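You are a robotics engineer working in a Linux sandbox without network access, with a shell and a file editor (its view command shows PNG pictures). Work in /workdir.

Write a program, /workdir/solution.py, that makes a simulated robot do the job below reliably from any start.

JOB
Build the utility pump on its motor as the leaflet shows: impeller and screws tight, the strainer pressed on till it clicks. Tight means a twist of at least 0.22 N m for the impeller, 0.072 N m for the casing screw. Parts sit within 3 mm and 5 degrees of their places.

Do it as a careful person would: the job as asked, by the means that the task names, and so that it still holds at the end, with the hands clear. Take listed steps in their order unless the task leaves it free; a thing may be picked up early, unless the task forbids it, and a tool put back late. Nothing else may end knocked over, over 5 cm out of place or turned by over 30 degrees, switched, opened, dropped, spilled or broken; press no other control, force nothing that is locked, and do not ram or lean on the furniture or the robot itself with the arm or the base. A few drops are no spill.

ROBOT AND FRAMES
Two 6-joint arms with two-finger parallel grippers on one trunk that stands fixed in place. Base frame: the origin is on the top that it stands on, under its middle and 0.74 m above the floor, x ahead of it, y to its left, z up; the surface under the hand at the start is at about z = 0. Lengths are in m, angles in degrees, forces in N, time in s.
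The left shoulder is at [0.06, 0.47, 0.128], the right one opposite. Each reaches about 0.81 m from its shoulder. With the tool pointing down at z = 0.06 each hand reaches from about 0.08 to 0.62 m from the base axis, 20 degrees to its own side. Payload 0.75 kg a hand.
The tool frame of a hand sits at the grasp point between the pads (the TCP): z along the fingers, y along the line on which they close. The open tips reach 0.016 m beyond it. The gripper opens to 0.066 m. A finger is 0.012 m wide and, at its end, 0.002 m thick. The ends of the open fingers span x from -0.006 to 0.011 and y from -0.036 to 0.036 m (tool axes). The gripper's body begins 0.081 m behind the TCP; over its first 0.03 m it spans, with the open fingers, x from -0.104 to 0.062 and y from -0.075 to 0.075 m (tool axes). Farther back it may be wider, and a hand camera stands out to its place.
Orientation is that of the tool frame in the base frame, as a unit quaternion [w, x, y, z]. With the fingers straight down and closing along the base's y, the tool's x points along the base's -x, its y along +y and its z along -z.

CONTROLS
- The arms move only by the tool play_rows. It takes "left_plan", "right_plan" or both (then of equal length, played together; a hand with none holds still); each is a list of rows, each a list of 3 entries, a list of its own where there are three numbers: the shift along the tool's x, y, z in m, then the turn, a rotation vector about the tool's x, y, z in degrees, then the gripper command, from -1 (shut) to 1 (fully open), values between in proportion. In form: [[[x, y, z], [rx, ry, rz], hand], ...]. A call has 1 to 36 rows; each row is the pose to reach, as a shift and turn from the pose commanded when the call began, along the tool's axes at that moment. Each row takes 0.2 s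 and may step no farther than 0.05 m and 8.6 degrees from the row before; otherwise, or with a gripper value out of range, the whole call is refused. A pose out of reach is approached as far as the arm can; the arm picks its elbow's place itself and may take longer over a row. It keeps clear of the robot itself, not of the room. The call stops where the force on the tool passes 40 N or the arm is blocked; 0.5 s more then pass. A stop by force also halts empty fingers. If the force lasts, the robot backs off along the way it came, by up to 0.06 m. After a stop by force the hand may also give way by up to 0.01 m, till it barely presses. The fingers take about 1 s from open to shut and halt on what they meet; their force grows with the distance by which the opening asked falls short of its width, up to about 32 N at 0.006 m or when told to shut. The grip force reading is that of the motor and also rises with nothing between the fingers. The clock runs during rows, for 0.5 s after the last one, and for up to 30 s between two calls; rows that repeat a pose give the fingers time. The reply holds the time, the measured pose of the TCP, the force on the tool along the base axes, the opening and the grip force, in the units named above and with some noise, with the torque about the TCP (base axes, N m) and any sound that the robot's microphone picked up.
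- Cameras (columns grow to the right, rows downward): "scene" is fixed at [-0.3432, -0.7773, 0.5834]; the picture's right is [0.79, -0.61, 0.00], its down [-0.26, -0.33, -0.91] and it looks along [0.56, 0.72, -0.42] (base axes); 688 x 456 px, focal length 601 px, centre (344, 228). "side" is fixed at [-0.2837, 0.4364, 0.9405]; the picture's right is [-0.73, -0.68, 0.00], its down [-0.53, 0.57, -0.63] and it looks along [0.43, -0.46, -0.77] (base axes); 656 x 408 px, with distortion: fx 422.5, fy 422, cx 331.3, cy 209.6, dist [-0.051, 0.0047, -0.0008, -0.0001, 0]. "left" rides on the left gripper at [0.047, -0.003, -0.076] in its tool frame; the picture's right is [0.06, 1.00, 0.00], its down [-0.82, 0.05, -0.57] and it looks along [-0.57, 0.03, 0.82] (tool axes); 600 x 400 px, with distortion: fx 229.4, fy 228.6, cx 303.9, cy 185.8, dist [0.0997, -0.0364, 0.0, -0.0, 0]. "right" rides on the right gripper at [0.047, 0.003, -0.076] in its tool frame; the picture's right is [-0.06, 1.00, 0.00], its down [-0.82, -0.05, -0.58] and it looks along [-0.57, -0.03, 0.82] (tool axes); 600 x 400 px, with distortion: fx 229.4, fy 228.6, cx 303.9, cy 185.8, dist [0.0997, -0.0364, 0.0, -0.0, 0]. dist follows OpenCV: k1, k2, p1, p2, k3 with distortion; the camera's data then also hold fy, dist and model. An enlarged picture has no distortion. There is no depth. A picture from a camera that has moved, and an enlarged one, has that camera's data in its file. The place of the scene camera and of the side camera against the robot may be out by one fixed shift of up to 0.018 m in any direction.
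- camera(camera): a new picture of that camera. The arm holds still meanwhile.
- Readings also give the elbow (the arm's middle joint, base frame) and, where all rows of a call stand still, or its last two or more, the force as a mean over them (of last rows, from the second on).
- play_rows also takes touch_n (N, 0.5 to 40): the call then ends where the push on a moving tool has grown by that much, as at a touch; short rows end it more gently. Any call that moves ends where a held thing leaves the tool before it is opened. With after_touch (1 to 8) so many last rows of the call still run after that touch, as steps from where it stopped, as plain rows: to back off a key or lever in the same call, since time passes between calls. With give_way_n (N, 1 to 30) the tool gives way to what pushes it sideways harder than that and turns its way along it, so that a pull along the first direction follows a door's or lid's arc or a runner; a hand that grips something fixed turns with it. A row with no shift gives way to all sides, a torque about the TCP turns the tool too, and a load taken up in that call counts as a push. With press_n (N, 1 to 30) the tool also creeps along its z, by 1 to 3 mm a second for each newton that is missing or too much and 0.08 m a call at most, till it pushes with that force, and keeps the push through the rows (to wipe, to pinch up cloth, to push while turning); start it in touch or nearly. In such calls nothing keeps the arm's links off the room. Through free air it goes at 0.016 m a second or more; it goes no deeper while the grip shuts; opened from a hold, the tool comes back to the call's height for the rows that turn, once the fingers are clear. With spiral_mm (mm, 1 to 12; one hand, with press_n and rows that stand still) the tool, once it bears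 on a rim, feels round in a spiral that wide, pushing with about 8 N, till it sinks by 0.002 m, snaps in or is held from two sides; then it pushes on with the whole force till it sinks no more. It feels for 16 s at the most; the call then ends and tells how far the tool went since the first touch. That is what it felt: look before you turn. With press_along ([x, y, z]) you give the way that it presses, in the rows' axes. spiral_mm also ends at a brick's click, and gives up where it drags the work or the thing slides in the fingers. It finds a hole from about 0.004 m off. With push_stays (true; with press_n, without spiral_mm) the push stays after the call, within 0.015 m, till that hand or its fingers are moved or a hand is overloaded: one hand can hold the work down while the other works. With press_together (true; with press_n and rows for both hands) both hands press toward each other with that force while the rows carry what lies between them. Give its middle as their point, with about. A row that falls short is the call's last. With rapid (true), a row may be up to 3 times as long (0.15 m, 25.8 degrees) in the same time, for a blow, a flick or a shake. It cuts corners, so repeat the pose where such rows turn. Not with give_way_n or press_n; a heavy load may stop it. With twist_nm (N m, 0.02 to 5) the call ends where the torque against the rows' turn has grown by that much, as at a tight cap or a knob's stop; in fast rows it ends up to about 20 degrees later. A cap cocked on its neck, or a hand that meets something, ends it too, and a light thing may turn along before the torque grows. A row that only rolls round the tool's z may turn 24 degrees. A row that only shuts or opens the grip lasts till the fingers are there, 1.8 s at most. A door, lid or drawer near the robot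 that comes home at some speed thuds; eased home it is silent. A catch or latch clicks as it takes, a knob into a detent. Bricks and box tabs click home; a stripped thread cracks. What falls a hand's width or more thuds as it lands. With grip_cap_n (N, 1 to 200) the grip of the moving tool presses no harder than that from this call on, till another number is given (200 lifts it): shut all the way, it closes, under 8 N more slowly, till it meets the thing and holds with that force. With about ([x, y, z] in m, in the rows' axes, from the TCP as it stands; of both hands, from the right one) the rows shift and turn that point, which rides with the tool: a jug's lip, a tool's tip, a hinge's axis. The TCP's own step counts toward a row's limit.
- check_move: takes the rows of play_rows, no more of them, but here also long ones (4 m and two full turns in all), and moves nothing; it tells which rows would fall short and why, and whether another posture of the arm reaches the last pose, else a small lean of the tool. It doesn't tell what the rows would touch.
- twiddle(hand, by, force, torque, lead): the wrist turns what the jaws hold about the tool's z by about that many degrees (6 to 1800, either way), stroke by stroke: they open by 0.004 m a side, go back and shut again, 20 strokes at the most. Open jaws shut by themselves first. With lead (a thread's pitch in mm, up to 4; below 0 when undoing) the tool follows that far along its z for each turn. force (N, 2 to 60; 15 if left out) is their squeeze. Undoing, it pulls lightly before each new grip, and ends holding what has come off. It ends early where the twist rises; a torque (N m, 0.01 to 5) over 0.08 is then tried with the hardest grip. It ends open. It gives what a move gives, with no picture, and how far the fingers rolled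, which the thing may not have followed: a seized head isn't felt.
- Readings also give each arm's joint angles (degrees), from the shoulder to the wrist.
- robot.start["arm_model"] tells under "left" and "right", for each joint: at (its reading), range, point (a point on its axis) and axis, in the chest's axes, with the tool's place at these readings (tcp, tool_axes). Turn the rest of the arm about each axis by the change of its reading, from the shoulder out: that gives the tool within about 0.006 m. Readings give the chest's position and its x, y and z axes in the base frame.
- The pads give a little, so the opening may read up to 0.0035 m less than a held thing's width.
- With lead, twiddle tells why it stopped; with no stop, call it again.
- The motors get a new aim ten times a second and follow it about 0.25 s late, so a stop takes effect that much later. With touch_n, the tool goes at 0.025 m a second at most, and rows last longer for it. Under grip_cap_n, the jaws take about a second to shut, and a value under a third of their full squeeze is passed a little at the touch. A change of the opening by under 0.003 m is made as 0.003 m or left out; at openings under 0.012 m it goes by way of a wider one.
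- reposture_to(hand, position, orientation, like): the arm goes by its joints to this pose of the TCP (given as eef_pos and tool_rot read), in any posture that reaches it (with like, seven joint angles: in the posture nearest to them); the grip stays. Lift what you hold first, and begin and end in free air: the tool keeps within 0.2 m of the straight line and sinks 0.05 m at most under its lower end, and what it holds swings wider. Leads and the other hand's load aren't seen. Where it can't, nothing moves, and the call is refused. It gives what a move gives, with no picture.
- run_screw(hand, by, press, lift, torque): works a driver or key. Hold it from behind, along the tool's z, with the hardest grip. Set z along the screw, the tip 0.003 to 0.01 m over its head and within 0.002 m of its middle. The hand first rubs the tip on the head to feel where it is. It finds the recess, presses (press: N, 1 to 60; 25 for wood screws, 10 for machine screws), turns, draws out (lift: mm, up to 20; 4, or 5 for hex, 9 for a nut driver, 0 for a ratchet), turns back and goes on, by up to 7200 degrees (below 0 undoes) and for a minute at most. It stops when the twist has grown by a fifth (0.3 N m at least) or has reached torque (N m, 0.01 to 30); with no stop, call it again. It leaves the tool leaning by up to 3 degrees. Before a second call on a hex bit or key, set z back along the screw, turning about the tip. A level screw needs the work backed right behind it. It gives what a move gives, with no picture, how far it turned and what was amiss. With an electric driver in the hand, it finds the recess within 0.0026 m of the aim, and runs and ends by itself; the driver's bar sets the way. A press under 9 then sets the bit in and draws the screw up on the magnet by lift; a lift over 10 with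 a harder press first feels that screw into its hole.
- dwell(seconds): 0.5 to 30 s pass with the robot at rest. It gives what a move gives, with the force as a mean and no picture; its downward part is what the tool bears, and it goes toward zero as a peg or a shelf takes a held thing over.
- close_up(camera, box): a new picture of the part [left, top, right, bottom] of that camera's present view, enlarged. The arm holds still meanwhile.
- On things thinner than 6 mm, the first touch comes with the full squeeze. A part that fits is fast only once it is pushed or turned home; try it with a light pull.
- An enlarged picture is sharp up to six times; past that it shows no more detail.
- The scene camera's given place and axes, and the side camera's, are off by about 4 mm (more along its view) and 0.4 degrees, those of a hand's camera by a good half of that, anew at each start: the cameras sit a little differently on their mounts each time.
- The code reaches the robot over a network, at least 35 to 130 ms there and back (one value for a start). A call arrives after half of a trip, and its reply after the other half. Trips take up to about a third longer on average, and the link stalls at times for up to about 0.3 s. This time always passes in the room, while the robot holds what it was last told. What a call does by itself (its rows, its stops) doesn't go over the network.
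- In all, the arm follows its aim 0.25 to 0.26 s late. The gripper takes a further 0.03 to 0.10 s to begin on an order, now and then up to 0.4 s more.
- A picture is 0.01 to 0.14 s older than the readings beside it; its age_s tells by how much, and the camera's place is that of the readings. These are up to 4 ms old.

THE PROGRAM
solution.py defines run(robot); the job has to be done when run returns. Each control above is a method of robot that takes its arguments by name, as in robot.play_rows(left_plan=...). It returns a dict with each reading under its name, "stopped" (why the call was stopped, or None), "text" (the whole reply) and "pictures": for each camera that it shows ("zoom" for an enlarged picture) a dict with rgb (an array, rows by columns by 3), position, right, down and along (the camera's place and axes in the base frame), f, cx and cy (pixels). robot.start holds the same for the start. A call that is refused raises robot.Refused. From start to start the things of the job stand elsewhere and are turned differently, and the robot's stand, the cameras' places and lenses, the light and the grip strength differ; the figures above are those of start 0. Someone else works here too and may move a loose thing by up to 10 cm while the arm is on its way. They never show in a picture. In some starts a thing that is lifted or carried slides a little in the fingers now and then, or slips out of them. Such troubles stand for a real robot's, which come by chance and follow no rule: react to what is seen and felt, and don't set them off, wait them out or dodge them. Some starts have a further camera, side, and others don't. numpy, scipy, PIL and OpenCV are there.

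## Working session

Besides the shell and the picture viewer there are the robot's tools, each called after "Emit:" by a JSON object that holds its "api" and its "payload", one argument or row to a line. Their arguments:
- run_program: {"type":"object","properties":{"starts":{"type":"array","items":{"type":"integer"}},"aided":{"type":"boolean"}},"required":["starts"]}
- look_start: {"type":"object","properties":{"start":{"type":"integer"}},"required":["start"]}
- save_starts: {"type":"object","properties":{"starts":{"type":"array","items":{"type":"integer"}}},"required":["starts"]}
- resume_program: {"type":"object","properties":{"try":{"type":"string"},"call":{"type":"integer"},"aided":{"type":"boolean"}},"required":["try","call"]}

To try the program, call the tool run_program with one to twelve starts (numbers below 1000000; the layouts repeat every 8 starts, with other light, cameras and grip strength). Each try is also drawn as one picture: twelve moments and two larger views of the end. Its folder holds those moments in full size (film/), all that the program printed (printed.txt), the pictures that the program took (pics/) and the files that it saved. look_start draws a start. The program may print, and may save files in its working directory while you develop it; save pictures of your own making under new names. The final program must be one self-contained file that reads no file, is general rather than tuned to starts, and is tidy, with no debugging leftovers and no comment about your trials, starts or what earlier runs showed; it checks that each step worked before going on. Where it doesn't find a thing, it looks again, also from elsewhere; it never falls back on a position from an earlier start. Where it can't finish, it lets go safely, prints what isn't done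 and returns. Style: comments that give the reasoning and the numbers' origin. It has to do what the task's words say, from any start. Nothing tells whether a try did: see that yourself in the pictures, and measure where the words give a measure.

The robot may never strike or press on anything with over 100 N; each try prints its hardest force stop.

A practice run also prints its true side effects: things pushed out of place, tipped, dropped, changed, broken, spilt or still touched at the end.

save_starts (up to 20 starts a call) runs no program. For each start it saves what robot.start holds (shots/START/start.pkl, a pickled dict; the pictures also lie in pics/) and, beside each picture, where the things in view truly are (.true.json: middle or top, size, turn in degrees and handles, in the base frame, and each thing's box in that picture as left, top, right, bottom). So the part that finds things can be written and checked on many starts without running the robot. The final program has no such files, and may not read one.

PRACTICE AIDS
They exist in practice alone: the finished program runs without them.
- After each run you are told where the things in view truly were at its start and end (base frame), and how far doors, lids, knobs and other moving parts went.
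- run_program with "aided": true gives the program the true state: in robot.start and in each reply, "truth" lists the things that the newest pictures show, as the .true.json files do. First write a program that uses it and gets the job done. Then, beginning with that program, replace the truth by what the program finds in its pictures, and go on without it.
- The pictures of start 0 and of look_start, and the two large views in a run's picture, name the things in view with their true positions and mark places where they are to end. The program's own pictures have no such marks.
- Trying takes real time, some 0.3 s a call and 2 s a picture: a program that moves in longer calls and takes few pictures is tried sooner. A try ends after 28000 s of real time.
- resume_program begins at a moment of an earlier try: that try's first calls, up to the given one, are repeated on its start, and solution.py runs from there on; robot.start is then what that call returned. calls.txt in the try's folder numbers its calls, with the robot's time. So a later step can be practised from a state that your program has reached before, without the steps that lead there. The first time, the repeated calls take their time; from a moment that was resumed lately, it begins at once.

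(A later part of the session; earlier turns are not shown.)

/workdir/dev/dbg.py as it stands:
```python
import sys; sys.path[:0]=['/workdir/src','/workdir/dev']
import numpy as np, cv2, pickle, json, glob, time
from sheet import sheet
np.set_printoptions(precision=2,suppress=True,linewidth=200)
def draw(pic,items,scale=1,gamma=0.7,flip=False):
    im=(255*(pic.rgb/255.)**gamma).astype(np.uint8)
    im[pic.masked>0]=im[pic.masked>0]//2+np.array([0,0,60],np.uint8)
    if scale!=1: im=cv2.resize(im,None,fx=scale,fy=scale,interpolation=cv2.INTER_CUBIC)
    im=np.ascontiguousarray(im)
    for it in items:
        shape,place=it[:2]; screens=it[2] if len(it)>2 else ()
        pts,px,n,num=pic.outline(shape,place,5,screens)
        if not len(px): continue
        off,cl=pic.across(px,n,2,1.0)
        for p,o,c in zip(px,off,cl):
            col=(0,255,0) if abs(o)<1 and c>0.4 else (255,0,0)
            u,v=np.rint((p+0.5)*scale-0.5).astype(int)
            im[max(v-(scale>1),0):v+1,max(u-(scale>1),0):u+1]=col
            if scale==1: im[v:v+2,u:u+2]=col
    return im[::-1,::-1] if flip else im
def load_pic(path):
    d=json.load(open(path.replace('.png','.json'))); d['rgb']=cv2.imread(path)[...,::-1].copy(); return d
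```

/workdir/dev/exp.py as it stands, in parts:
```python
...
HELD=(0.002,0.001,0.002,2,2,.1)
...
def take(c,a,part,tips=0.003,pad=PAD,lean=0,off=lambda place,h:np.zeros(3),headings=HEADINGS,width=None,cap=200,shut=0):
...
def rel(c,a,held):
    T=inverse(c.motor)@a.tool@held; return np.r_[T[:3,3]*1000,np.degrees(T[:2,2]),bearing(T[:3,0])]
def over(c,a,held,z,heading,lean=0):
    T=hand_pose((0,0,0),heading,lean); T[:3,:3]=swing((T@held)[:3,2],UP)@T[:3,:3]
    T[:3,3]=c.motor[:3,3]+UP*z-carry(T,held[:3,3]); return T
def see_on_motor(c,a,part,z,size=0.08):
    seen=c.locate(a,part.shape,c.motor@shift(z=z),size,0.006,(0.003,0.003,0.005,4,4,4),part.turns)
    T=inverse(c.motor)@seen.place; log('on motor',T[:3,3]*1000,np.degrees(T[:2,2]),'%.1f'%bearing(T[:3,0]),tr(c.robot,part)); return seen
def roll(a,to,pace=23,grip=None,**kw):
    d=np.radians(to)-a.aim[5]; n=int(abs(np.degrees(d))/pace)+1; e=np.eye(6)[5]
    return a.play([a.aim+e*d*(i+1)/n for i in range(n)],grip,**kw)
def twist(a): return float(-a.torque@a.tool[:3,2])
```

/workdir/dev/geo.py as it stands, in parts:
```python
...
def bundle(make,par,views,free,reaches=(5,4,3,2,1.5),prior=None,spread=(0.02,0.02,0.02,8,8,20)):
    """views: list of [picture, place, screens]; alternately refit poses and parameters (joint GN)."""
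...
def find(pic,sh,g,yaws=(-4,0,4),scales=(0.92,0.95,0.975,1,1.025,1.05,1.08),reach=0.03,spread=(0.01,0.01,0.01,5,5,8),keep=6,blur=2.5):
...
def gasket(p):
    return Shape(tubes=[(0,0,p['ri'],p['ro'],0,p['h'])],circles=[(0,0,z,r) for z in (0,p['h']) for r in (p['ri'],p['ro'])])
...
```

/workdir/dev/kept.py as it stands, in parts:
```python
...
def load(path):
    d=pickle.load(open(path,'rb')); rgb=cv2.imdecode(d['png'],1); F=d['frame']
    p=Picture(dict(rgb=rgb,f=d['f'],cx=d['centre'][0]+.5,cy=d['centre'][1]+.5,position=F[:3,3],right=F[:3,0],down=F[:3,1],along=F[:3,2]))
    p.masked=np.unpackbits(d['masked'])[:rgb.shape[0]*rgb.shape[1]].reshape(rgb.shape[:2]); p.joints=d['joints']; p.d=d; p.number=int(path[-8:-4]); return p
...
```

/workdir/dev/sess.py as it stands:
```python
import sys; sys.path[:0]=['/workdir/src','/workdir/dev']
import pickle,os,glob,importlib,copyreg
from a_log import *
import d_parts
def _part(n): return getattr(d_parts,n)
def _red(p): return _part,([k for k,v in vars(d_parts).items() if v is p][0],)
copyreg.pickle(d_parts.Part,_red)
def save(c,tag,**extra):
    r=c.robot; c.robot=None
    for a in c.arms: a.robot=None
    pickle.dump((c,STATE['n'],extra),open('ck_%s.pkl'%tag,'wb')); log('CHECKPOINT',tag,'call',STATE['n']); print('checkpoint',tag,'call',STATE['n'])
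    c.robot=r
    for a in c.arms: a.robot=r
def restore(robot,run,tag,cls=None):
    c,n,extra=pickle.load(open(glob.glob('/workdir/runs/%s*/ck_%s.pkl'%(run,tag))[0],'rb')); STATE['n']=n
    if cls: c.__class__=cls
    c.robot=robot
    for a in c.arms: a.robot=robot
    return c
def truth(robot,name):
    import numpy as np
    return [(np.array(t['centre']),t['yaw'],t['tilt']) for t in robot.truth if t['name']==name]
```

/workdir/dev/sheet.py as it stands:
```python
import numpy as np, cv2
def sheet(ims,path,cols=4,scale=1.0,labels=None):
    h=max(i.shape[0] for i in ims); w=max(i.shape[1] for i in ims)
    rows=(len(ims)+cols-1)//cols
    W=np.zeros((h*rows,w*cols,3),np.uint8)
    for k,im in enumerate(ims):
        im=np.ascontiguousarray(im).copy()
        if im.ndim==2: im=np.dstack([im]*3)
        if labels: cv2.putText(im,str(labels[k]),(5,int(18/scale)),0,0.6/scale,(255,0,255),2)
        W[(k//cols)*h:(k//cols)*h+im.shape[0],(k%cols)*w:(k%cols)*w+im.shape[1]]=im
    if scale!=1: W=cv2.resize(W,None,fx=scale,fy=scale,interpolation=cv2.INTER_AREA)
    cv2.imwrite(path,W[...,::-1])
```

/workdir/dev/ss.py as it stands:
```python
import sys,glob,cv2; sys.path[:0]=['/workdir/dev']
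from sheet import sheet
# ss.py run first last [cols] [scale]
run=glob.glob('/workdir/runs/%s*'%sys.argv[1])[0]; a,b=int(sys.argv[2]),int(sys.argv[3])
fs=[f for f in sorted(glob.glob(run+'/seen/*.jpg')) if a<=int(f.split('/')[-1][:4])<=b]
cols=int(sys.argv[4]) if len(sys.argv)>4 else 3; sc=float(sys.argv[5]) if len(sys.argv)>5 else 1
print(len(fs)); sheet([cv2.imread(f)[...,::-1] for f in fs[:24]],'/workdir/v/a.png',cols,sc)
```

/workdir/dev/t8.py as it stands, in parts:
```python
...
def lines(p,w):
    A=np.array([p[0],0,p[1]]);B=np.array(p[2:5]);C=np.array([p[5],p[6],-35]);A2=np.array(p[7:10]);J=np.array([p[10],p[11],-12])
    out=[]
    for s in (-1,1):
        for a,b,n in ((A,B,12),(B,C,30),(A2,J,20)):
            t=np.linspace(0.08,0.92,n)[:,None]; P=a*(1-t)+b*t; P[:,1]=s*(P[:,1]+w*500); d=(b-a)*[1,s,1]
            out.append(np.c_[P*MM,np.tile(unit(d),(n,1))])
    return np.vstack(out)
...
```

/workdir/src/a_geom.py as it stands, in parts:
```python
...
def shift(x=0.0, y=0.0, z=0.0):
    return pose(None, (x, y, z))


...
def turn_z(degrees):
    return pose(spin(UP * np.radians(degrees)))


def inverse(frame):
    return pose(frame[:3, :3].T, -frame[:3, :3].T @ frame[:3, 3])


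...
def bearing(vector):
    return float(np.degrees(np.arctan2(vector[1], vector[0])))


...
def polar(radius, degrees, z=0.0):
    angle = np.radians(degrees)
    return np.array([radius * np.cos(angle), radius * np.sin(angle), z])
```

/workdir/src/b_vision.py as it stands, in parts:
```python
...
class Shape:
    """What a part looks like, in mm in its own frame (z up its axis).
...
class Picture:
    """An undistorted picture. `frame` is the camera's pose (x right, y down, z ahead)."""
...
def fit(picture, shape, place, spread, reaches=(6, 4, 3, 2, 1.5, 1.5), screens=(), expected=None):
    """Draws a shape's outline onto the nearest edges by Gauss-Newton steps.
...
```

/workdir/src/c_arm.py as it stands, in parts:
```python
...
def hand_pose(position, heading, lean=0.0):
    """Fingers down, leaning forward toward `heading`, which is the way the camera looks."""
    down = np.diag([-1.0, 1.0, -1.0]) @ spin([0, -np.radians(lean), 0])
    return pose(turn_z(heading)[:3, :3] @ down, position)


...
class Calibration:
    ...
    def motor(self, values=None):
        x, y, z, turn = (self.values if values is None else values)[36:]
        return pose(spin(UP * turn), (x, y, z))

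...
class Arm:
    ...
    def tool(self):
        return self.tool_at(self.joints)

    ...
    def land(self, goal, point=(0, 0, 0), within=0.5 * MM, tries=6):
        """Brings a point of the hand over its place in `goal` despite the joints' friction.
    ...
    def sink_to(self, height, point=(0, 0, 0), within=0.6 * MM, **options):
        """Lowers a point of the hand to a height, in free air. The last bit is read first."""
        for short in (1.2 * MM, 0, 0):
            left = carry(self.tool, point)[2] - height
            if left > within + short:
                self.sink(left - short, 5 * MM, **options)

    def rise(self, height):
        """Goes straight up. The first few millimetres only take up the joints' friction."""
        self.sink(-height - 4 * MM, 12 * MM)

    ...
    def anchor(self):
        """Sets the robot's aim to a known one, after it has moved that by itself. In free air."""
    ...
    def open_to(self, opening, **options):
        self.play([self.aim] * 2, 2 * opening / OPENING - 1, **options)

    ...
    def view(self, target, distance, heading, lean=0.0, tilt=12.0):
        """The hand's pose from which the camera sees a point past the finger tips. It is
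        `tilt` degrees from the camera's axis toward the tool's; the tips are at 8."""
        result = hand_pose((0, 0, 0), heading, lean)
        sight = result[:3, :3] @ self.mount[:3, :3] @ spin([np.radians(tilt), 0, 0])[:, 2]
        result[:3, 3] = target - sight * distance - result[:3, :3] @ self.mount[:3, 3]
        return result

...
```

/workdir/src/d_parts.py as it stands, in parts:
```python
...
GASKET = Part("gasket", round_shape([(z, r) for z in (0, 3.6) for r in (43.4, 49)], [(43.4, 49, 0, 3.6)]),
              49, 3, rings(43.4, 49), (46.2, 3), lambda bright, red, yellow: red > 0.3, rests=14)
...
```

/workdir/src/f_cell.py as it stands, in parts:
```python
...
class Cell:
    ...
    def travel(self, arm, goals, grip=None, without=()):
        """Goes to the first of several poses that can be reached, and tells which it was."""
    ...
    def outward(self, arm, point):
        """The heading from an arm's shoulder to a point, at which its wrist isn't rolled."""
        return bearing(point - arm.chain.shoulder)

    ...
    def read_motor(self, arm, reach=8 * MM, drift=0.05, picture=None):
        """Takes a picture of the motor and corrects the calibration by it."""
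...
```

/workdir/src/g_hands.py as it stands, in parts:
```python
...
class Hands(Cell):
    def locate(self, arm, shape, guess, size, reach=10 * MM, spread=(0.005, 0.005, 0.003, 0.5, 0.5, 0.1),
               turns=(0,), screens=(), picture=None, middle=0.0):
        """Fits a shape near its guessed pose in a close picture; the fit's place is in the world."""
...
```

```bash
cd /workdir; grep -v "calibration\|locate" runs/021_start15/log.txt | cut -c1-200; python3 dev/ss.py 021 129 270 4 0.6
```

```text
[157 171s] begin j5 -4.6 aim -4.5 twist -0.08 [ 0.67 -1.73 47.21  0.41 -0.96] [ 0.2  4.2 -1.2] 0.0542 31.7
[158 174s] first j5 -119.3 aim -120.0 twist 0.10 [-0.82 -0.73 46.5   0.07 -0.35] [-2.  12.3 -3.8] 0.0542 31.5
[163 177s] on motor [ 0.13  0.   27.11] [ 0.17 -0.11] 10.2 [(array([176.,  30., 132.]), 137.0, 0)]
[164 183s]   land [ 2.53  0.56 -4.64] 0.68 [0. 0. 0. 0. 0. 0.]
[165 185s]   land [-0.33  0.89 -1.48] 0.20 [ 0.22 -0.57 -0.02  0.27 -0.02  0.16]
[166 187s]   land [-0.19 -0.16  1.71] 0.07 [ 0.28 -0.5  -0.42  0.1   0.19  0.23]
[167 189s]   land [-0.19 -0.97  0.69] 0.34 [ 0.28 -0.46 -0.14  0.03 -0.1   0.22]
[168 191s]   land [0.5  0.42 0.01] 0.23 [ 0.25 -0.45 -0.08  0.03 -0.02  0.32]
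[170 193s] landed j5 85.2 aim 85.4 twist -0.06 [ 0.26  0.09 38.08  0.17 -0.02] [ 1.  -2.   3.2] 0.0661 0.0
[171 194s] shut j5 85.2 aim 85.4 twist -0.04 [-0.36 -1.43 36.25  0.08 -0.37] [ 1.03 -1.58  2.05] 0.0545 12.3
[172 200s] stroke j5 -89.4 aim -90.0 twist 0.17 [ 0.35 -0.94 35.66  0.05 -0.22] [ 1.2 -2.8  1.1] 0.0545 12.8
[175 205s] shut j5 89.9 aim 90.0 twist -0.00 [-0.48 -1.86 34.07  0.03 -0.22] [ 0.95 -2.22  0.49] 0.0545 12.7
[176 211s] stroke j5 -89.6 aim -90.0 twist 0.19 [ 0.62 -1.07 33.58 -0.1  -0.01] [ 0.5 -1.2 -0.1] 0.0545 16.2
[177 211s] on motor [-0.05 -0.15 25.69] [ 0.07 -0.02] 14.8 [(array([176.,  30., 130.]), 142.0, 0)]
[180 217s] shut j5 89.8 aim 90.0 twist -0.01 [ 0.1  -1.49 32.16  0.03 -0.22] [ 0.88 -0.97 -0.1 ] 0.0545 16.1
[181 223s] stroke j5 -89.6 aim -90.0 twist 0.16 [ 0.01 -1.29 31.69 -0.1  -0.01] [ 2.1 -5.7 -0.2] 0.0545 16.3
[184 228s] shut j5 89.8 aim 90.0 twist -0.09 [-0.3  -1.69 31.8   0.01  0.  ] [ 1.48 -2.38 -1.03] 0.0545 16.0
[185 234s] stroke j5 -89.7 aim -90.0 twist 0.13 [ 0.11 -1.19 31.3   0.    0.11] [ 1.1 -4.5  0. ] 0.0545 15.8
[186 234s] on motor [ 0.1   0.04 24.6 ] [ 0.15 -0.16] 14.2 [(array([176.,  30., 129.]), 142.0, 0)]
[189 240s] shut j5 89.9 aim 90.0 twist -0.05 [-0.81 -1.5  31.   -0.11 -0.01] [ 0.71 -1.13 -1.44] 0.0545 12.7
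[190 246s] stroke j5 -89.3 aim -90.0 twist 0.15 [ 0.51 -1.1  30.71  0.11  0.24] [ 1.8 -2.2  0.5] 0.0545 12.5
[193 251s] shut j5 89.7 aim 90.0 twist -0.01 [-0.81 -1.8  30.52 -0.12  0.1 ] [ 1.51 -3.64 -0.66] 0.0545 12.1
[194 256s] stroke j5 -89.4 aim -90.0 twist 0.19 [ 0.51 -0.91 30.1   0.11  0.24] [ 1.5 -3.3  0.5] 0.0545 12.8
[195 256s] on motor [-0.11 -0.16 23.35] [ 0.22 -0.1 ] 13.3 [(array([176.,  30., 128.]), 141.0, 0)]
[198 262s] shut j5 90.1 aim 90.0 twist 0.12 [-0.11 -1.4  30.4  -0.    0.12] [ 1.81 -5.08 -1.04] 0.0545 12.7
[199 266s] stroke j5 -89.4 aim -90.0 twist 0.15 [ 0.21 -1.1  30.01  0.11  0.24] [ 1.1 -4.  -0.9] 0.0545 13.1
[202 271s] shut j5 90.1 aim 90.0 twist 0.12 [-0.61 -1.5  30.12 -0.01  0.23] [ 2.05 -6.16  0.15] 0.0545 12.3
[203 275s] play_rows ['stopped in row 16 (left hand): the torque grew by the amount asked; the commanded pose is now the measured one']
[203 275s] STOPPED stopped in row 16 (left hand): the torque grew by the amount asked; the commanded pose is now the measured one [ 0.53 -1.14 -0.48  0.59  0.63 -3.43] ['stopped in row 16 (left hand):
[203 275s] stroke j5 -86.6 aim -86.6 twist -0.28 [ 3.88  0.37 29.79  0.33  0.53] [1.1 2.3 0.4] 0.0545 13.2
[204 275s] on motor [ 0.1  -0.1  22.05] [0.22 0.01] 20.4 [(array([176.,  30., 127.]), 148.0, 0)]
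[204 275s] CHECKPOINT snug call 204
[205 276s] step j5 -87.8 aim -89.6 twist 0.51 [ 4.18  0.57 29.78  0.32  0.52] [ 0.5 -2.6 -0.2] 0.0545 13.1
[206 277s] step j5 -91.3 aim -92.6 twist 0.19 [ 5.97  0.86 29.96  0.51  0.5 ] [ 1.7 -0.3  0.4] 0.0545 12.8
[207 278s] step j5 -94.3 aim -95.6 twist 0.25 [ 7.14  0.65 29.65  0.36  0.46] [-0.2  5.7  1.1] 0.0538 15.3
[208 279s] step j5 -97.5 aim -98.6 twist 0.33 [ 8.61  0.34 29.71  0.33  0.31] [1.9 0.7 0.1] 0.0533 12.4
[209 279s] step j5 -100.1 aim -101.6 twist 0.38 [10.11  0.13 29.58  0.53  0.17] [ 0.9  0.7 -0.5] 0.0526 14.7
[210 280s] step j5 -102.9 aim -104.6 twist 0.46 [11.19 -0.08 29.53  0.61 -0.09] [ 3.9 -6.9  0.2] 0.0520 12.9
[211 281s] step j5 -105.9 aim -107.6 twist 0.57 [12.59 -0.38 29.71  0.79 -0.14] [ 1.9  4.1 -1.4] 0.0520 13.3
[212 282s] step j5 -109.1 aim -110.6 twist 0.49 [13.87 -1.09 29.78  0.85 -0.31] [ 5.7 -7.4 -0.2] 0.0511 14.2
[213 283s] step j5 -111.7 aim -113.6 twist 0.56 [15.17 -1.99 29.85  1.03 -0.48] [ 4.2 -4.   0.3] 0.0508 12.8
[214 284s] step j5 -115.4 aim -116.6 twist 0.46 [16.84 -3.61 29.69  1.16 -0.91] [  6.1 -10.2   0. ] 0.0491 12.6
[215 286s] step j5 -118.0 aim -119.6 twist 0.52 [17.85 -4.61 29.65  1.43 -1.11] [ 5.8 -7.6 -1.3] 0.0479 13.5
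[216 287s] step j5 -120.8 aim -122.6 twist 0.67 [18.93 -5.62 29.8   1.42 -1.52] [  7.7 -16.9  -0.6] 0.0470 14.5
[217 288s] step j5 -123.4 aim -125.6 twist 0.79 [19.82 -6.43 29.75  1.54 -1.84] [  8.4 -16.3  -1.8] 0.0463 12.8
[218 289s] step j5 -126.4 aim -128.6 twist 0.80 [20.9  -7.84 29.51  1.63 -2.17] [  8.3 -16.2  -3.2] 0.0454 14.4
[219 291s] step j5 -129.5 aim -131.6 twist 0.69 [21.48 -9.34 29.57  1.59 -2.49] [  7.  -11.9  -5.5] 0.0437 12.9
[220 292s] step j5 -132.3 aim -134.6 twist 0.91 [ 22.28 -11.14  29.93   1.77  -2.86] [  9.8 -23.5  -3.3] 0.0421 11.9
[221 293s] step j5 -134.8 aim -137.6 twist 1.16 [ 22.78 -12.25  29.9    1.87  -3.08] [ 10.2 -23.9 -11.9] 0.0410 12.9
[222 294s] step j5 -137.8 aim -140.6 twist 1.14 [ 23.78 -13.16  29.85   2.15  -3.4 ] [ 11.3 -29.4 -10.7] 0.0409 13.0
[223 295s] play_rows ['stops so far: 1, the hardest at 48 N', 'stopped in row 1 (left hand): the force on the tool passed its limit at 48 N (the readings are from after the stop); the commanded pose i
[223 295s] STOPPED stopped in row 1 (left hand): the force on the tool passed its limit at 48 N (the readings are from after the stop); the commanded pose is now the measured one [ 1.76 -0.74  1.13  0
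[223 295s] step j5 -141.1 aim -141.1 twist -0.01 [ 24.76 -15.76  30.18   2.19  -4.03] [ 0.   2.3 -1.2] 0.0346 6.8
[224 296s] play_rows ['stops so far: 1, the hardest at 48 N']
[224 296s] step j5 -143.4 aim -144.1 twist 0.22 [ 26.36 -18.36  31.39   2.46  -4.71] [ 1.  -2.7 -4. ] 0.0254 9.6
[225 297s] play_rows ['stops so far: 1, the hardest at 48 N']
[225 297s] step j5 -146.5 aim -147.1 twist 0.27 [ 26.04 -20.27  31.85   2.24  -5.27] [ 2.  -8.3 -2.9] 0.0209 13.3
[226 298s] play_rows ['stops so far: 1, the hardest at 48 N']
[226 298s] step j5 -149.6 aim -150.1 twist 0.23 [ 25.94 -21.76  32.54   2.27  -5.44] [ 1.6 -7.3 -2.3] 0.0176 12.2
[227 299s] play_rows ['stops so far: 1, the hardest at 48 N']
[227 299s] step j5 -152.7 aim -153.1 twist 0.28 [ 25.83 -22.86  32.7    2.2   -5.83] [  3.5 -14.3  -1.6] 0.0151 12.9
[228 301s] play_rows ['stops so far: 1, the hardest at 48 N']
[228 301s] step j5 -155.7 aim -156.1 twist 0.15 [ 23.89 -26.54  34.15   2.55  -6.58] [  1.7 -12.6  -3. ] 0.0013 9.2
[229 302s] play_rows ['stops so far: 1, the hardest at 48 N']
[229 302s] step j5 -158.5 aim -159.1 twist 0.23 [ 24.28 -26.54  34.54   2.51  -6.6 ] [  3.7 -15.6  -3.4] 0.0000 26.3
[230 302s] play_rows ['stops so far: 1, the hardest at 48 N']
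[230 302s] step j5 -161.4 aim -162.1 twist 0.23 [ 24.08 -26.73  34.65   2.51  -6.55] [  3.2 -16.5  -1.2] 0.0000 25.9
[231 303s] play_rows ['stops so far: 1, the hardest at 48 N']
[231 303s] step j5 -164.6 aim -165.1 twist 0.20 [ 23.58 -26.93  34.85   2.38  -6.7 ] [  3.8 -17.1  -1.8] 0.0000 25.7
[232 304s] play_rows ['stops so far: 1, the hardest at 48 N']
[232 304s] step j5 -167.7 aim -168.1 twist 0.21 [ 23.39 -27.13  34.85   2.46  -6.71] [  3.6 -16.3  -1.5] 0.0000 26.2
[233 305s] play_rows ['stops so far: 1, the hardest at 48 N']
[233 305s] step j5 -170.3 aim -171.1 twist 0.31 [ 23.29 -27.33  34.93   2.53  -6.81] [  3.4 -17.   -1.8] 0.0000 25.9
[234 306s] play_rows ['stops so far: 1, the hardest at 48 N']
[234 306s] step j5 -173.3 aim -174.1 twist 0.32 [ 23.08 -27.53  35.24   2.37  -6.81] [  2.6 -15.4  -3.3] 0.0000 25.2
[235 306s] on motor [-0.45 -0.57 22.43] [-0.54  1.96] 20.3 [(array([176.,  30., 127.]), 150.0, 0)]
7
```

View /workdir/v/a.png

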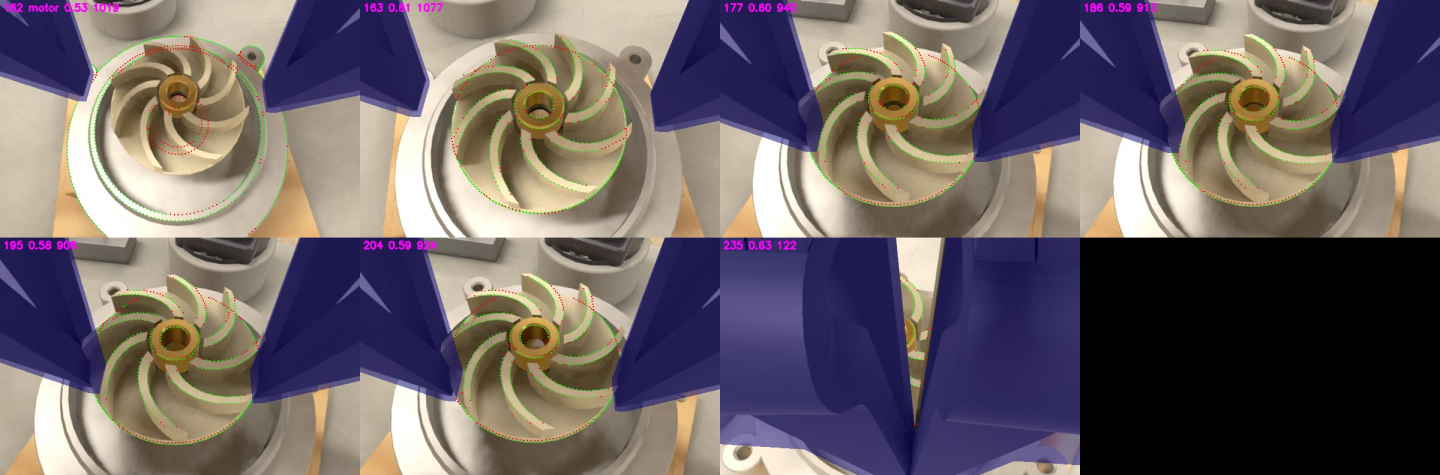

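```bash
cd /workdir
cat > solution.py <<'E'
import sys; sys.path[:0]=['/workdir/src','/workdir/dev']
from exp import *
def run(robot):
    robot=Spy(robot); c=restore(robot,'021','snug'); L,R=c.arms; a=L; part=IMPELLER; I=np.eye(4)
    def st(t): log(t,'j5 %.1f aim %.1f twist %.2f'%(np.degrees(a.joints[5]),np.degrees(a.aim[5]),twist(a)),rel(c,a,I)[:5],a.force,'%.4f'%a.opening,a.reply[a.name+'_gripper_force'])
    a.open_to(0,grip_cap_n=200); st('firm')
    for k in range(16):
        roll(a,np.degrees(a.aim[5])-(0.7 if k<6 else 1.4)); st('step')
        if np.hypot(*rel(c,a,I)[:2])>9 or 'crack' in a.reply['text']: break
    see_on_motor(c,a,part,0.022)
E
python3 - <<'E'
import sys; sys.path[:0]=['/workdir/src','/workdir/dev']
import pickle,x1,cv2,numpy as np
from sheet import sheet
cl,cr,D=pickle.load(open('/workdir/runs/010_start15/D.pkl','rb'))
ims=[np.asarray(d['zoom']['rgb'])[::-1,::-1] for d in D if 'gask' in str(d['tag'])]
sheet(ims[:4],'v/a.png',3,0.85)
E
```

```text
(no output)
```

Emit:
{"api": "resume_program", "payload": {
  "try": "021_start15",
  "call": 204,
  "aided": true
}}

```text
start 15: the program ran to its end; ended at 289 s after 18 calls; force stops 0; side effects: up impeller is still touched; picture: runs/022_start15/film.png
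truly, at the start (base frame, m): seal seat middle [0.036, 0.229, 0.005], turned -107.0 degrees; shaft seal middle [-0.038, 0.166, 0.006], turned -94.0 degrees; casing gasket middle [0.231, 0.377, 0.016], turned -128.0 degrees; volute casing middle [0.281, -0.207, 0.025], turned -89.0 degrees; impeller middle [0.257, 0.225, 0.006], turned -76.0 degrees; casing screw middle [0.017, -0.115, 0.029], turned -76.0 degrees; casing screw middle [0.037, -0.193, 0.029], turned -76.0 degrees; inlet strainer middle [0.228, -0.396, 0.012], turned -61.0 degrees; leaflet middle [0.476, 0.14, 0.133], turned -79.0 degrees; gasket rest middle [0.231, 0.377, 0.007], turned -128.0 degrees; stubby screwdriver middle [0.05, -0.284, 0.054], turned 83.0 degrees; driver holder middle [0.052, -0.287, 0.018], turned -87.0 degrees
truly, at the end (base frame, m): seal seat middle [0.176, 0.03, 0.105], turned -86.0 degrees; casing gasket middle [0.231, 0.377, 0.016], turned -128.0 degrees; volute casing middle [0.281, -0.207, 0.025], turned -89.0 degrees; impeller middle [0.176, 0.03, 0.127], turned 136.0 degrees; casing screw middle [0.017, -0.115, 0.029], turned -76.0 degrees; casing screw middle [0.027, -0.154, 0.029], turned -76.0 degrees; casing screw middle [0.037, -0.193, 0.029], turned -76.0 degrees; inlet strainer middle [0.228, -0.396, 0.012], turned -61.0 degrees; stubby screwdriver middle [0.05, -0.284, 0.054], turned 83.0 degrees; screw holder middle [0.027, -0.154, 0.012], turned -76.0 degrees; driver holder middle [0.052, -0.287, 0.018], turned -87.0 degrees; leaflet middle [0.476, 0.14, 0.133], turned -79.0 degrees; gasket rest middle [0.231, 0.377, 0.007], turned -128.0 degrees
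```

View /workdir/v/a.png

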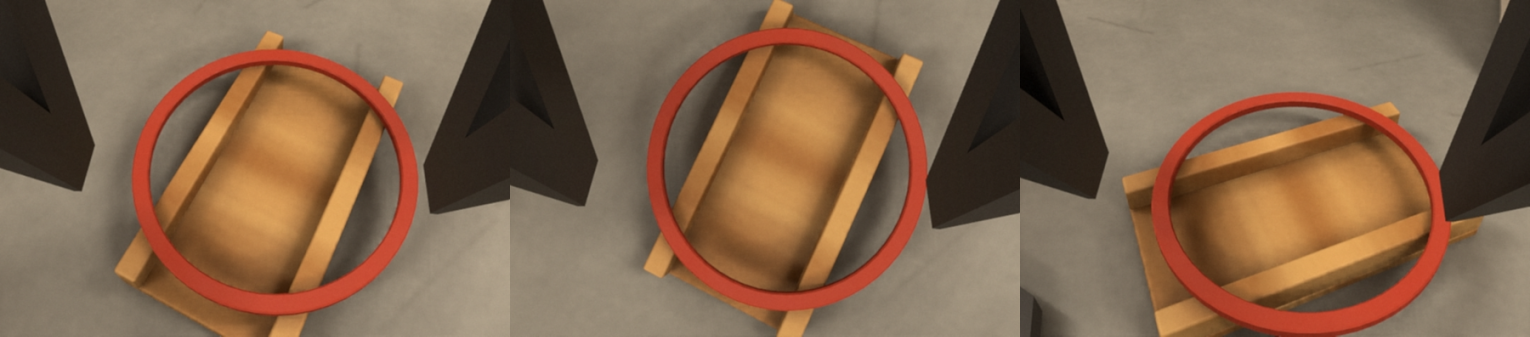

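```bash
cd /workdir; grep -v "calibration\|locate" runs/022_start15/log.txt | cut -c1-200
```

```text
[205 276s] firm j5 -86.5 aim -86.6 twist -0.26 [ 3.68  0.37 29.79  0.22  0.52] [-0.05  4.69  0.12] 0.0544 31.5
[206 277s] step j5 -86.4 aim -87.3 twist 0.05 [ 3.69  0.37 29.79  0.33  0.53] [0.3 1.6 0.3] 0.0544 31.6
[207 278s] step j5 -86.4 aim -88.0 twist 0.31 [ 3.69  0.37 29.69  0.33  0.53] [-0.3  1.6  0.1] 0.0544 32.1
[208 278s] step j5 -86.5 aim -88.7 twist 0.53 [ 3.69  0.37 29.69  0.33  0.53] [-0.1  1.8  0.3] 0.0544 32.0
[209 279s] step j5 -87.4 aim -89.4 twist 0.58 [ 3.68  0.27 29.69  0.32  0.52] [-0.9  1.3 -0.1] 0.0544 32.1
[210 280s] step j5 -88.1 aim -90.1 twist 0.58 [ 3.68  0.27 29.79  0.2   0.5 ] [ 1.3 -4.1  1.1] 0.0544 31.8
[211 281s] step j5 -88.7 aim -90.8 twist 0.60 [ 3.67  0.17 29.79  0.2   0.49] [ 0.3 -4.   1.3] 0.0544 32.0
[212 282s] step j5 -90.4 aim -92.2 twist 0.65 [ 3.78  0.07 29.79  0.29  0.49] [ 0.2 -4.5  1.8] 0.0544 31.9
[213 282s] step j5 -91.3 aim -93.6 twist 0.68 [ 3.87 -0.03 29.79  0.17  0.47] [-0.7 -3.5  1.5] 0.0542 31.1
[214 283s] step j5 -92.7 aim -95.0 twist 0.72 [ 3.88 -0.13 29.79  0.27  0.46] [ 0.3 -3.7  0.8] 0.0542 31.7
[215 284s] step j5 -94.1 aim -96.4 twist 0.75 [ 3.97 -0.23 29.78  0.26  0.45] [-0.1 -3.7  1.9] 0.0542 31.2
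[216 285s] step j5 -95.7 aim -97.8 twist 0.77 [ 4.05 -0.24 29.76  0.02  0.19] [ 0.7 -4.2  1.7] 0.0542 31.2
[217 286s] step j5 -96.8 aim -99.2 twist 0.85 [ 3.96 -0.23 29.76  0.12  0.18] [ 1.4 -7.4  2.3] 0.0542 31.6
[218 286s] step j5 -98.3 aim -100.6 twist 0.82 [ 4.25 -0.24 29.75  0.1   0.17] [ 1.5 -7.3  2.9] 0.0542 31.4
[219 287s] step j5 -99.8 aim -102.0 twist 0.77 [ 5.04 -0.24 29.74  0.08  0.16] [ 1.8 -7.   2.8] 0.0542 31.1
[220 288s] step j5 -101.2 aim -103.4 twist 0.73 [ 5.44 -0.24 29.73  0.18  0.15] [ 0.9 -4.7  0. ] 0.0544 31.7
[221 289s] step j5 -103.2 aim -104.8 twist 0.49 [ 6.24 -0.35 29.72  0.27  0.13] [0.3 0.  0.1] 0.0542 31.8
[222 289s] on motor [-0.03 -0.27 22.16] [ 0.19 -0.1 ] 9.0 [(array([176.,  30., 127.]), 136.0, 0)]
```

```bash
cd /workdir
cat >> dev/exp.py <<'E'
def over2(c,a,held,z,heading,lean=0,yaw=None):
    T=over(c,a,held,z,heading,lean)
    if yaw is not None:
        P=T@held; T=c.motor@shift(z=z)@turn_z(yaw)@inverse(held)
    return T
E
cat > solution.py <<'E'
import sys; sys.path[:0]=['/workdir/src','/workdir/dev']
from exp import *
def run(robot):
    robot=Spy(robot); c=restore(robot,'021','snug'); L,R=c.arms; a=L; I=np.eye(4)
    a.open_to(0.066); a.rise(0.04); a.anchor(); c.built.append((IMPELLER.shape,shift(z=0.022))); c.built_top=0.034
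    part=GASKET
    held=take(c,a,part,0.0005,off=lambda place,h:polar(0.0462,h+90),width=0.0,cap=12)
    out=c.outward(a,c.motor[:3,3])
    c.travel(a,[over(c,a,held,0.05,out)]); c.read_motor(a)
    seen=c.locate(a,part.shape,a.tool@held,0.13,0.004,(0.002,0.002,0.004,5,5,.1)); held=inverse(a.tool)@seen.place; log('held',held[:3,3]*1000,held[:3,2]); c.loads['left']=(part,held)
    a.land(over(c,a,held,0.018,out),held[:3,3],0.0006); c.read_motor(a)
    seen=c.locate(a,part.shape,a.tool@held,0.13,0.004,HELD); log('part over motor',(inverse(c.motor)@seen.place)[:3,3]*1000)
    a.sink_to(0.1+0.0105,(0,0,TIPS)); log('low',rel(c,a,held),a.force)
    c.locate(a,part.shape,a.tool@held,0.13,0.004,HELD)
    a.open_to(0.013); del c.loads['left']; log('opened',rel(c,a,held),a.force,a.opening); a.rise(0.05)
    c.travel(a,[a.view(c.motor[:3,3],0.2,out,0,17)],grip=1); c.read_motor(a)
    see_on_motor(c,a,part,0.001,0.125)
    c.built.append((part.shape,I))
    c.travel(a,[hand_pose((0.22,0.3,0.25),-45)])
    save(c,'gasket')
E
```

```text
(no output)
```

Emit:
{"api": "resume_program", "payload": {
  "try": "021_start15",
  "call": 204,
  "aided": true
}}

```text
start 15: the program crashed; ended at 301 s after 16 calls; force stops 0; side effects: up gasket on the floor; picture: runs/023_start15/film.png
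truly, at the start (base frame, m): seal seat middle [0.036, 0.229, 0.005], turned -107.0 degrees; shaft seal middle [-0.038, 0.166, 0.006], turned -94.0 degrees; casing gasket middle [0.231, 0.377, 0.016], turned -128.0 degrees; volute casing middle [0.281, -0.207, 0.025], turned -89.0 degrees; impeller middle [0.257, 0.225, 0.006], turned -76.0 degrees; casing screw middle [0.017, -0.115, 0.029], turned -76.0 degrees; casing screw middle [0.037, -0.193, 0.029], turned -76.0 degrees; inlet strainer middle [0.228, -0.396, 0.012], turned -61.0 degrees; leaflet middle [0.476, 0.14, 0.133], turned -79.0 degrees; gasket rest middle [0.231, 0.377, 0.007], turned -128.0 degrees; stubby screwdriver middle [0.05, -0.284, 0.054], turned 83.0 degrees; driver holder middle [0.052, -0.287, 0.018], turned -87.0 degrees
truly, at the end (base frame, m): seal seat middle [0.176, 0.03, 0.105], turned -86.0 degrees; casing gasket middle [-0.097, 0.169, 0.044], turned -165.0 degrees; volute casing middle [0.281, -0.207, 0.025], turned -89.0 degrees; impeller middle [0.176, 0.03, 0.127], turned 169.0 degrees; casing screw middle [0.017, -0.115, 0.029], turned -76.0 degrees; casing screw middle [0.027, -0.154, 0.029], turned -76.0 degrees; casing screw middle [0.037, -0.193, 0.029], turned -76.0 degrees; inlet strainer middle [0.228, -0.396, 0.012], turned -61.0 degrees; stubby screwdriver middle [0.05, -0.284, 0.054], turned 83.0 degrees; leaflet middle [0.476, 0.14, 0.133], turned -79.0 degrees; driver holder middle [0.052, -0.287, 0.018], turned -87.0 degrees; screw holder middle [0.027, -0.154, 0.012], turned -76.0 degrees; gasket rest middle [0.241, 0.392, 0.007], turned -118.0 degrees
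Traceback (most recent call last):
  File "solution.py", line 9, in run
    c.travel(a,[over(c,a,held,0.05,out)]); c.read_motor(a)
    ~~~~~~~~^^^^^^^^^^^^^^^^^^^^^^^^^^^^^
  File "/workdir/src/f_cell.py", line 100, in travel
    arm.go(*way, grip=grip)
    ~~~~~~^^^^^^^^^^^^^^^^^
  File "/workdir/src/c_arm.py", line 276, in go
    raise Trouble(f"the {self.name} arm was stopped on its way")
c_arm.Trouble: the left arm was stopped on its way
```

```bash
cd /workdir; grep -v "calibration" runs/023_start15/log.txt | cut -c1-300; python3 dev/ss.py 023 129 270 3 0.8; tail -8 runs/023_start15/calls.txt | cut -c1-250
```

```text
[210 284s]   locate 0.71 515 [-4.92 -3.88  0.88] [ 0.01  0.03 -0.  ]
[210 284s] [224.73 376.97  14.88]
[211 286s]   land [ 0.45  1.51 -0.29] 0.60 [0. 0. 0. 0. 0. 0.]
[212 288s]   land [-0.22 -0.3   0.17] 0.60 [ 0.5  -0.25  0.14 -0.06 -0.16  1.07]
[213 288s]   locate 0.70 578 [ 0.09 -0.11 -0.31] [-0.05  0.21  0.  ]
[213 288s] [224.73 376.82  14.57]
[215 290s] at grasp [ 0.04 -0.39 -0.31] [1.6 1.2 4.8]
[216 295s] shut 0.007 17.2 [ 1.53 -1.22  1.64] [2.15 0.   1.07]
[218 296s]   locate 0.67 321 [-2.61  0.15  0.21] [-0.24 -0.46 -0.  ]
[218 296s] held [  4.37 -45.54  14.86] [ 0.01  0.   -1.  ]
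[220 301s] play_rows ['heard: thud', 'stopped in row 16 (left hand): the held thing left the tool; the commanded pose is now the measured one']
[220 301s] STOPPED stopped in row 16 (left hand): the held thing left the tool; the commanded pose is now the measured one [-0.03 -0.29 -0.54  0.04 -0.56 -0.27] ['heard: thud', 'stopped in row 16 (left hand): the held thing left the tool; the commanded pose is now the measured one']
3
213 288.2 s close_up
214 289.3 s play_rows
215 290.1 s play_rows
216 295.0 s play_rows
217 296.2 s play_rows
218 296.3 s close_up
219 296.6 s check_move
220 300.8 s play_rows
```

View /workdir/v/a.png

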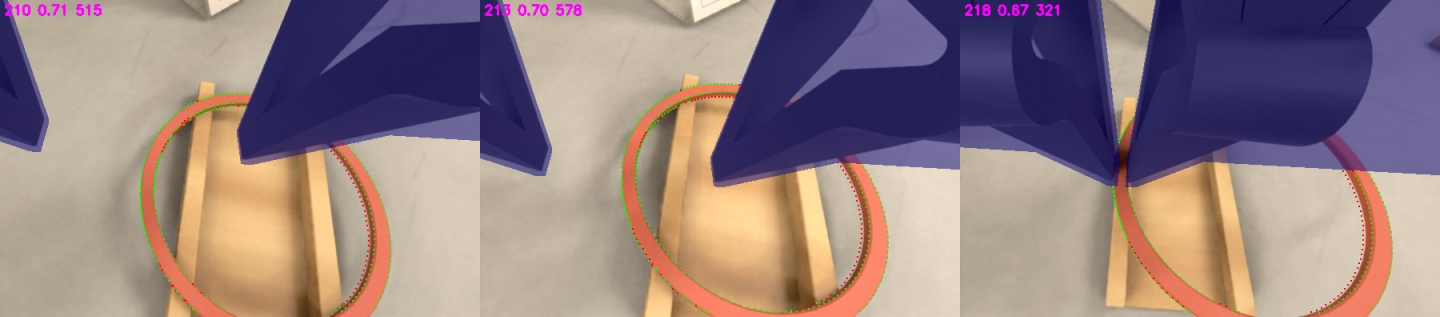

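```bash
cd /workdir; ls runs/023_start15/ runs/023_start15/film
```

```text
runs/023_start15/:
calls.txt
film
film.png
kept
log.txt
pics
printed.txt
seen
solution.py

runs/023_start15/film:
00_275s.png
01_275s.png
02_275s.png
03_290s.png
04_290s.png
05_290s.png
06_290s.png
07_290s.png
08_290s.png
09_301s.png
10_301s.png
11_301s.png
```

View /workdir/runs/023_start15/film.png

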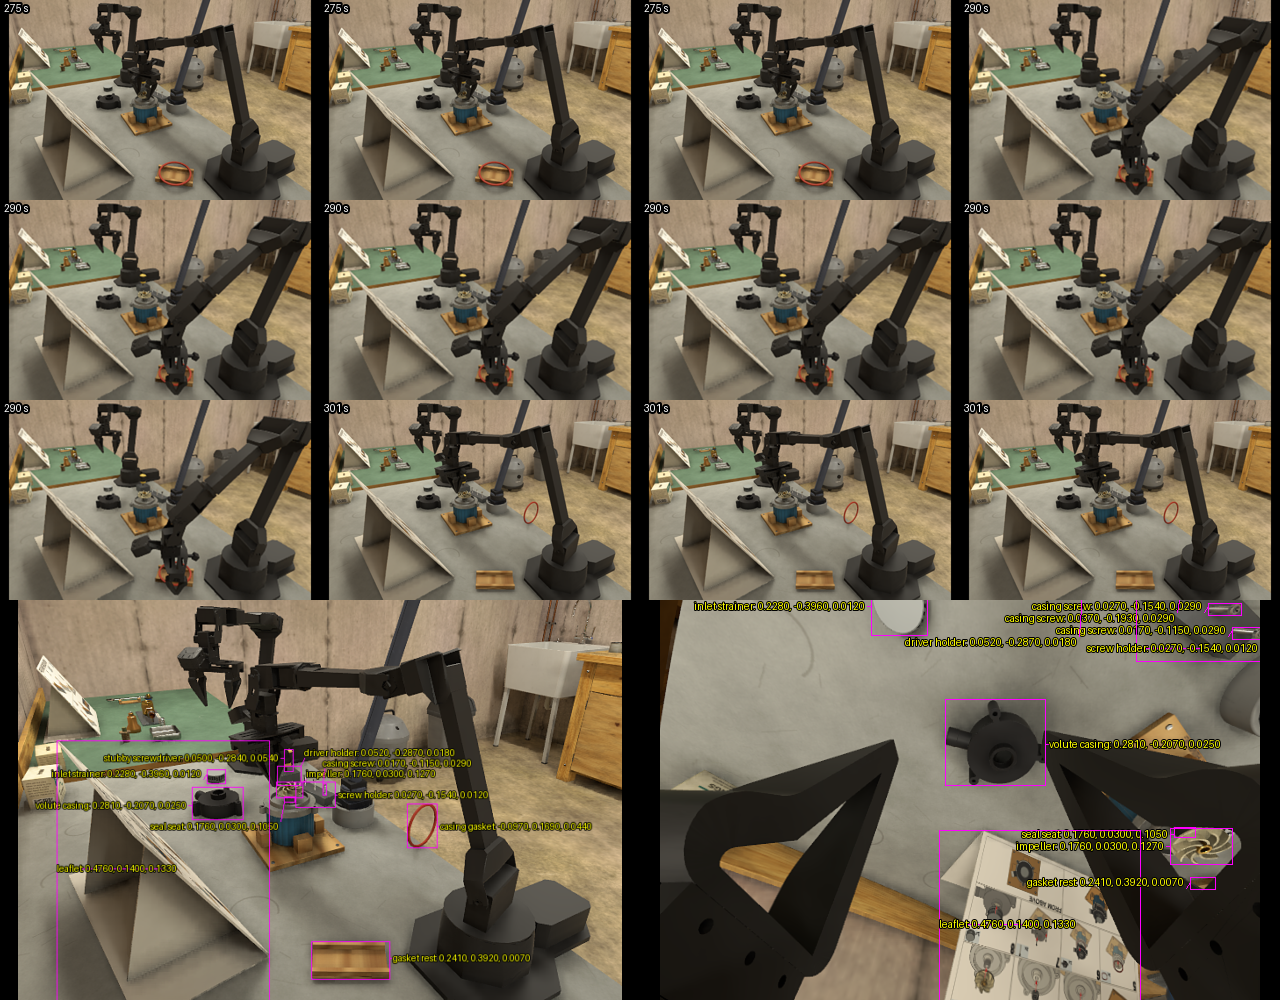

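```bash
cd /workdir
python3 - <<'E'
import json
for t in json.load(open('/workdir/shots/15/pics/000_side.true.json')): 
    print({k:v for k,v in t.items() if k in ('name','size','centre','yaw')})
E
cd dev; cat > t18.py <<'E'
from geo import *
from x1 import *
cl,cr,D=pickle.load(open('/workdir/runs/010_start15/D.pkl','rb')); C=pickle.load(open('cams10.pkl','rb'))
from d_parts import GASKET
def rest(p):
    L=p['L']; lines=[]; boxes=[]
    for s in (1,-1):
        for y in (p['yi'],p['yo']): lines.append(((-L,s*y,p['z']),(L,s*y,p['z'])))
        for x in (-L,L): lines.append(((x,s*p['yi'],p['z']),(x,s*p['yo'],p['z'])))
        boxes.append((-L,L,*sorted((s*p['yi'],s*p['yo'])),-14,0))
        lines.append(((s*L,-p['yi'],p['b']),(s*L,p['yi'],p['b'])))
    return Shape(lines=lines,boxes=boxes)+gasket(p)
P=dict(L=54,yi=24,yo=31,z=0,b=-10,ro=49,ri=43.4,h=3.6); V=[]
for i in (17,18,19):
    pic=Picture(D[i]['zoom']); f=find(pic,gasket(P),inverse(C[i])@shift(0.231,0.377,0.014),yaws=(0,),spread=(0.01,0.01,0.01,.5,.5,.1))
    fs=[fit(pic,rest(P),f.place@turn_z(t),(1e-4,1e-4,1e-4,.1,.1,5),(16,12,10,8,6,4)) for t in range(0,180,5)]
    f=max(fs,key=lambda f:f.score); V.append([pic,f.place]); print(f.score,bearing((C[i]@f.place)[:3,0]))
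for rep in range(3): P=bundle(rest,P,V,['L','yi','yo','b','ri','h'],(16,12,8,6,5,4,3,3,2,2),spread=(0.01,0.01,0.01,.1,.1,3))
sheet([draw(v[0],[(rest(P),v[1])],flip=True) for v in V],'../v/a.png',3,0.85)
E
python3 t18.py
```

```text
0.4852802261528941 139.04872422714476
0.5094353834477919 144.82663027661408
0.4295574141780667 146.30290602495566
L=54.71(0.03) yi=22.06(0.01) yo=29.83(0.02) b=-10.11(0.15) ri=43.62(0.01) h=3.86(0.03)
L=54.71(0.03) yi=22.06(0.01) yo=29.83(0.02) b=-10.11(0.15) ri=43.62(0.01) h=3.86(0.03)
L=54.71(0.03) yi=22.06(0.01) yo=29.83(0.02) b=-10.11(0.15) ri=43.62(0.01) h=3.86(0.03)Traceback (most recent call last):
  File "<stdin>", line 3, in <module>
AttributeError: 'str' object has no attribute 'items'
```

View /workdir/v/a.png

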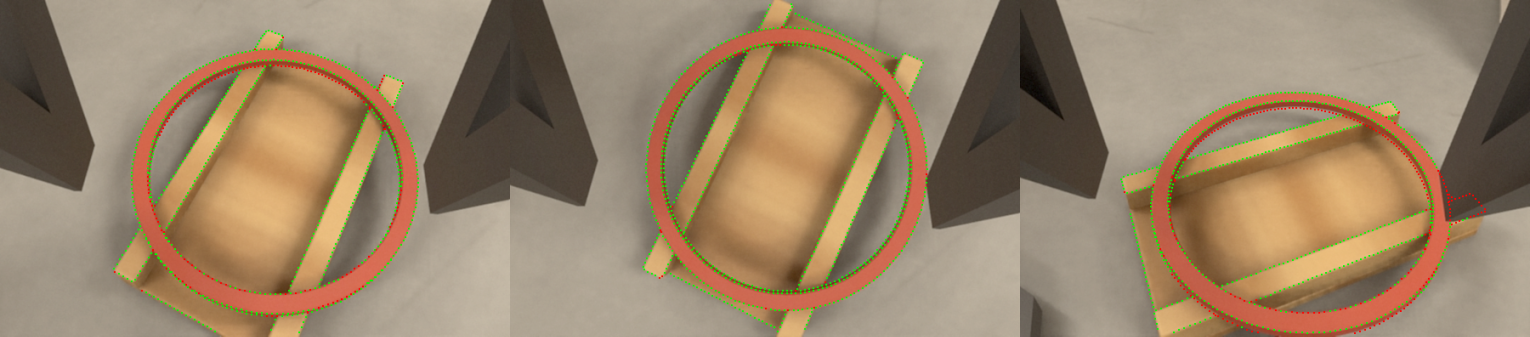

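```bash
cd /workdir/dev; sed -i "s/P=dict(L=54,yi=24,yo=31,z=0,b=-10,ro=49,ri=43.4,h=3.6)/P=dict(L=54.7,yi=22,yo=30,z=0,b=-10,ro=49,ri=42,h=4)/; s/(16,12,8,6,5,4,3,3,2,2)/(5,4,3,3,2,2)/; s/,flip=True) for v in V\],'..\/v\/a.png',3,0.85)/,scale=2,flip=True)[100:,200:1000] for v in V[::2]],'..\/v\/a.png',2,0.9)/" t18.py; python3 t18.py
```

```text
0.5450707273400448 142.56218653803924
0.4604639851272186 142.6743837271227
0.3181958223435308 141.83072503166477
L=54.63(0.03) yi=21.90(0.02) yo=29.62(0.02) b=-10.63(0.16) ri=43.54(0.01) h=3.15(0.03)
L=54.61(0.03) yi=21.90(0.02) yo=29.63(0.02) b=-10.50(0.15) ri=43.57(0.01) h=3.16(0.03)
L=54.60(0.03) yi=21.91(0.02) yo=29.64(0.02) b=-10.40(0.15) ri=43.59(0.01) h=3.16(0.03)
```

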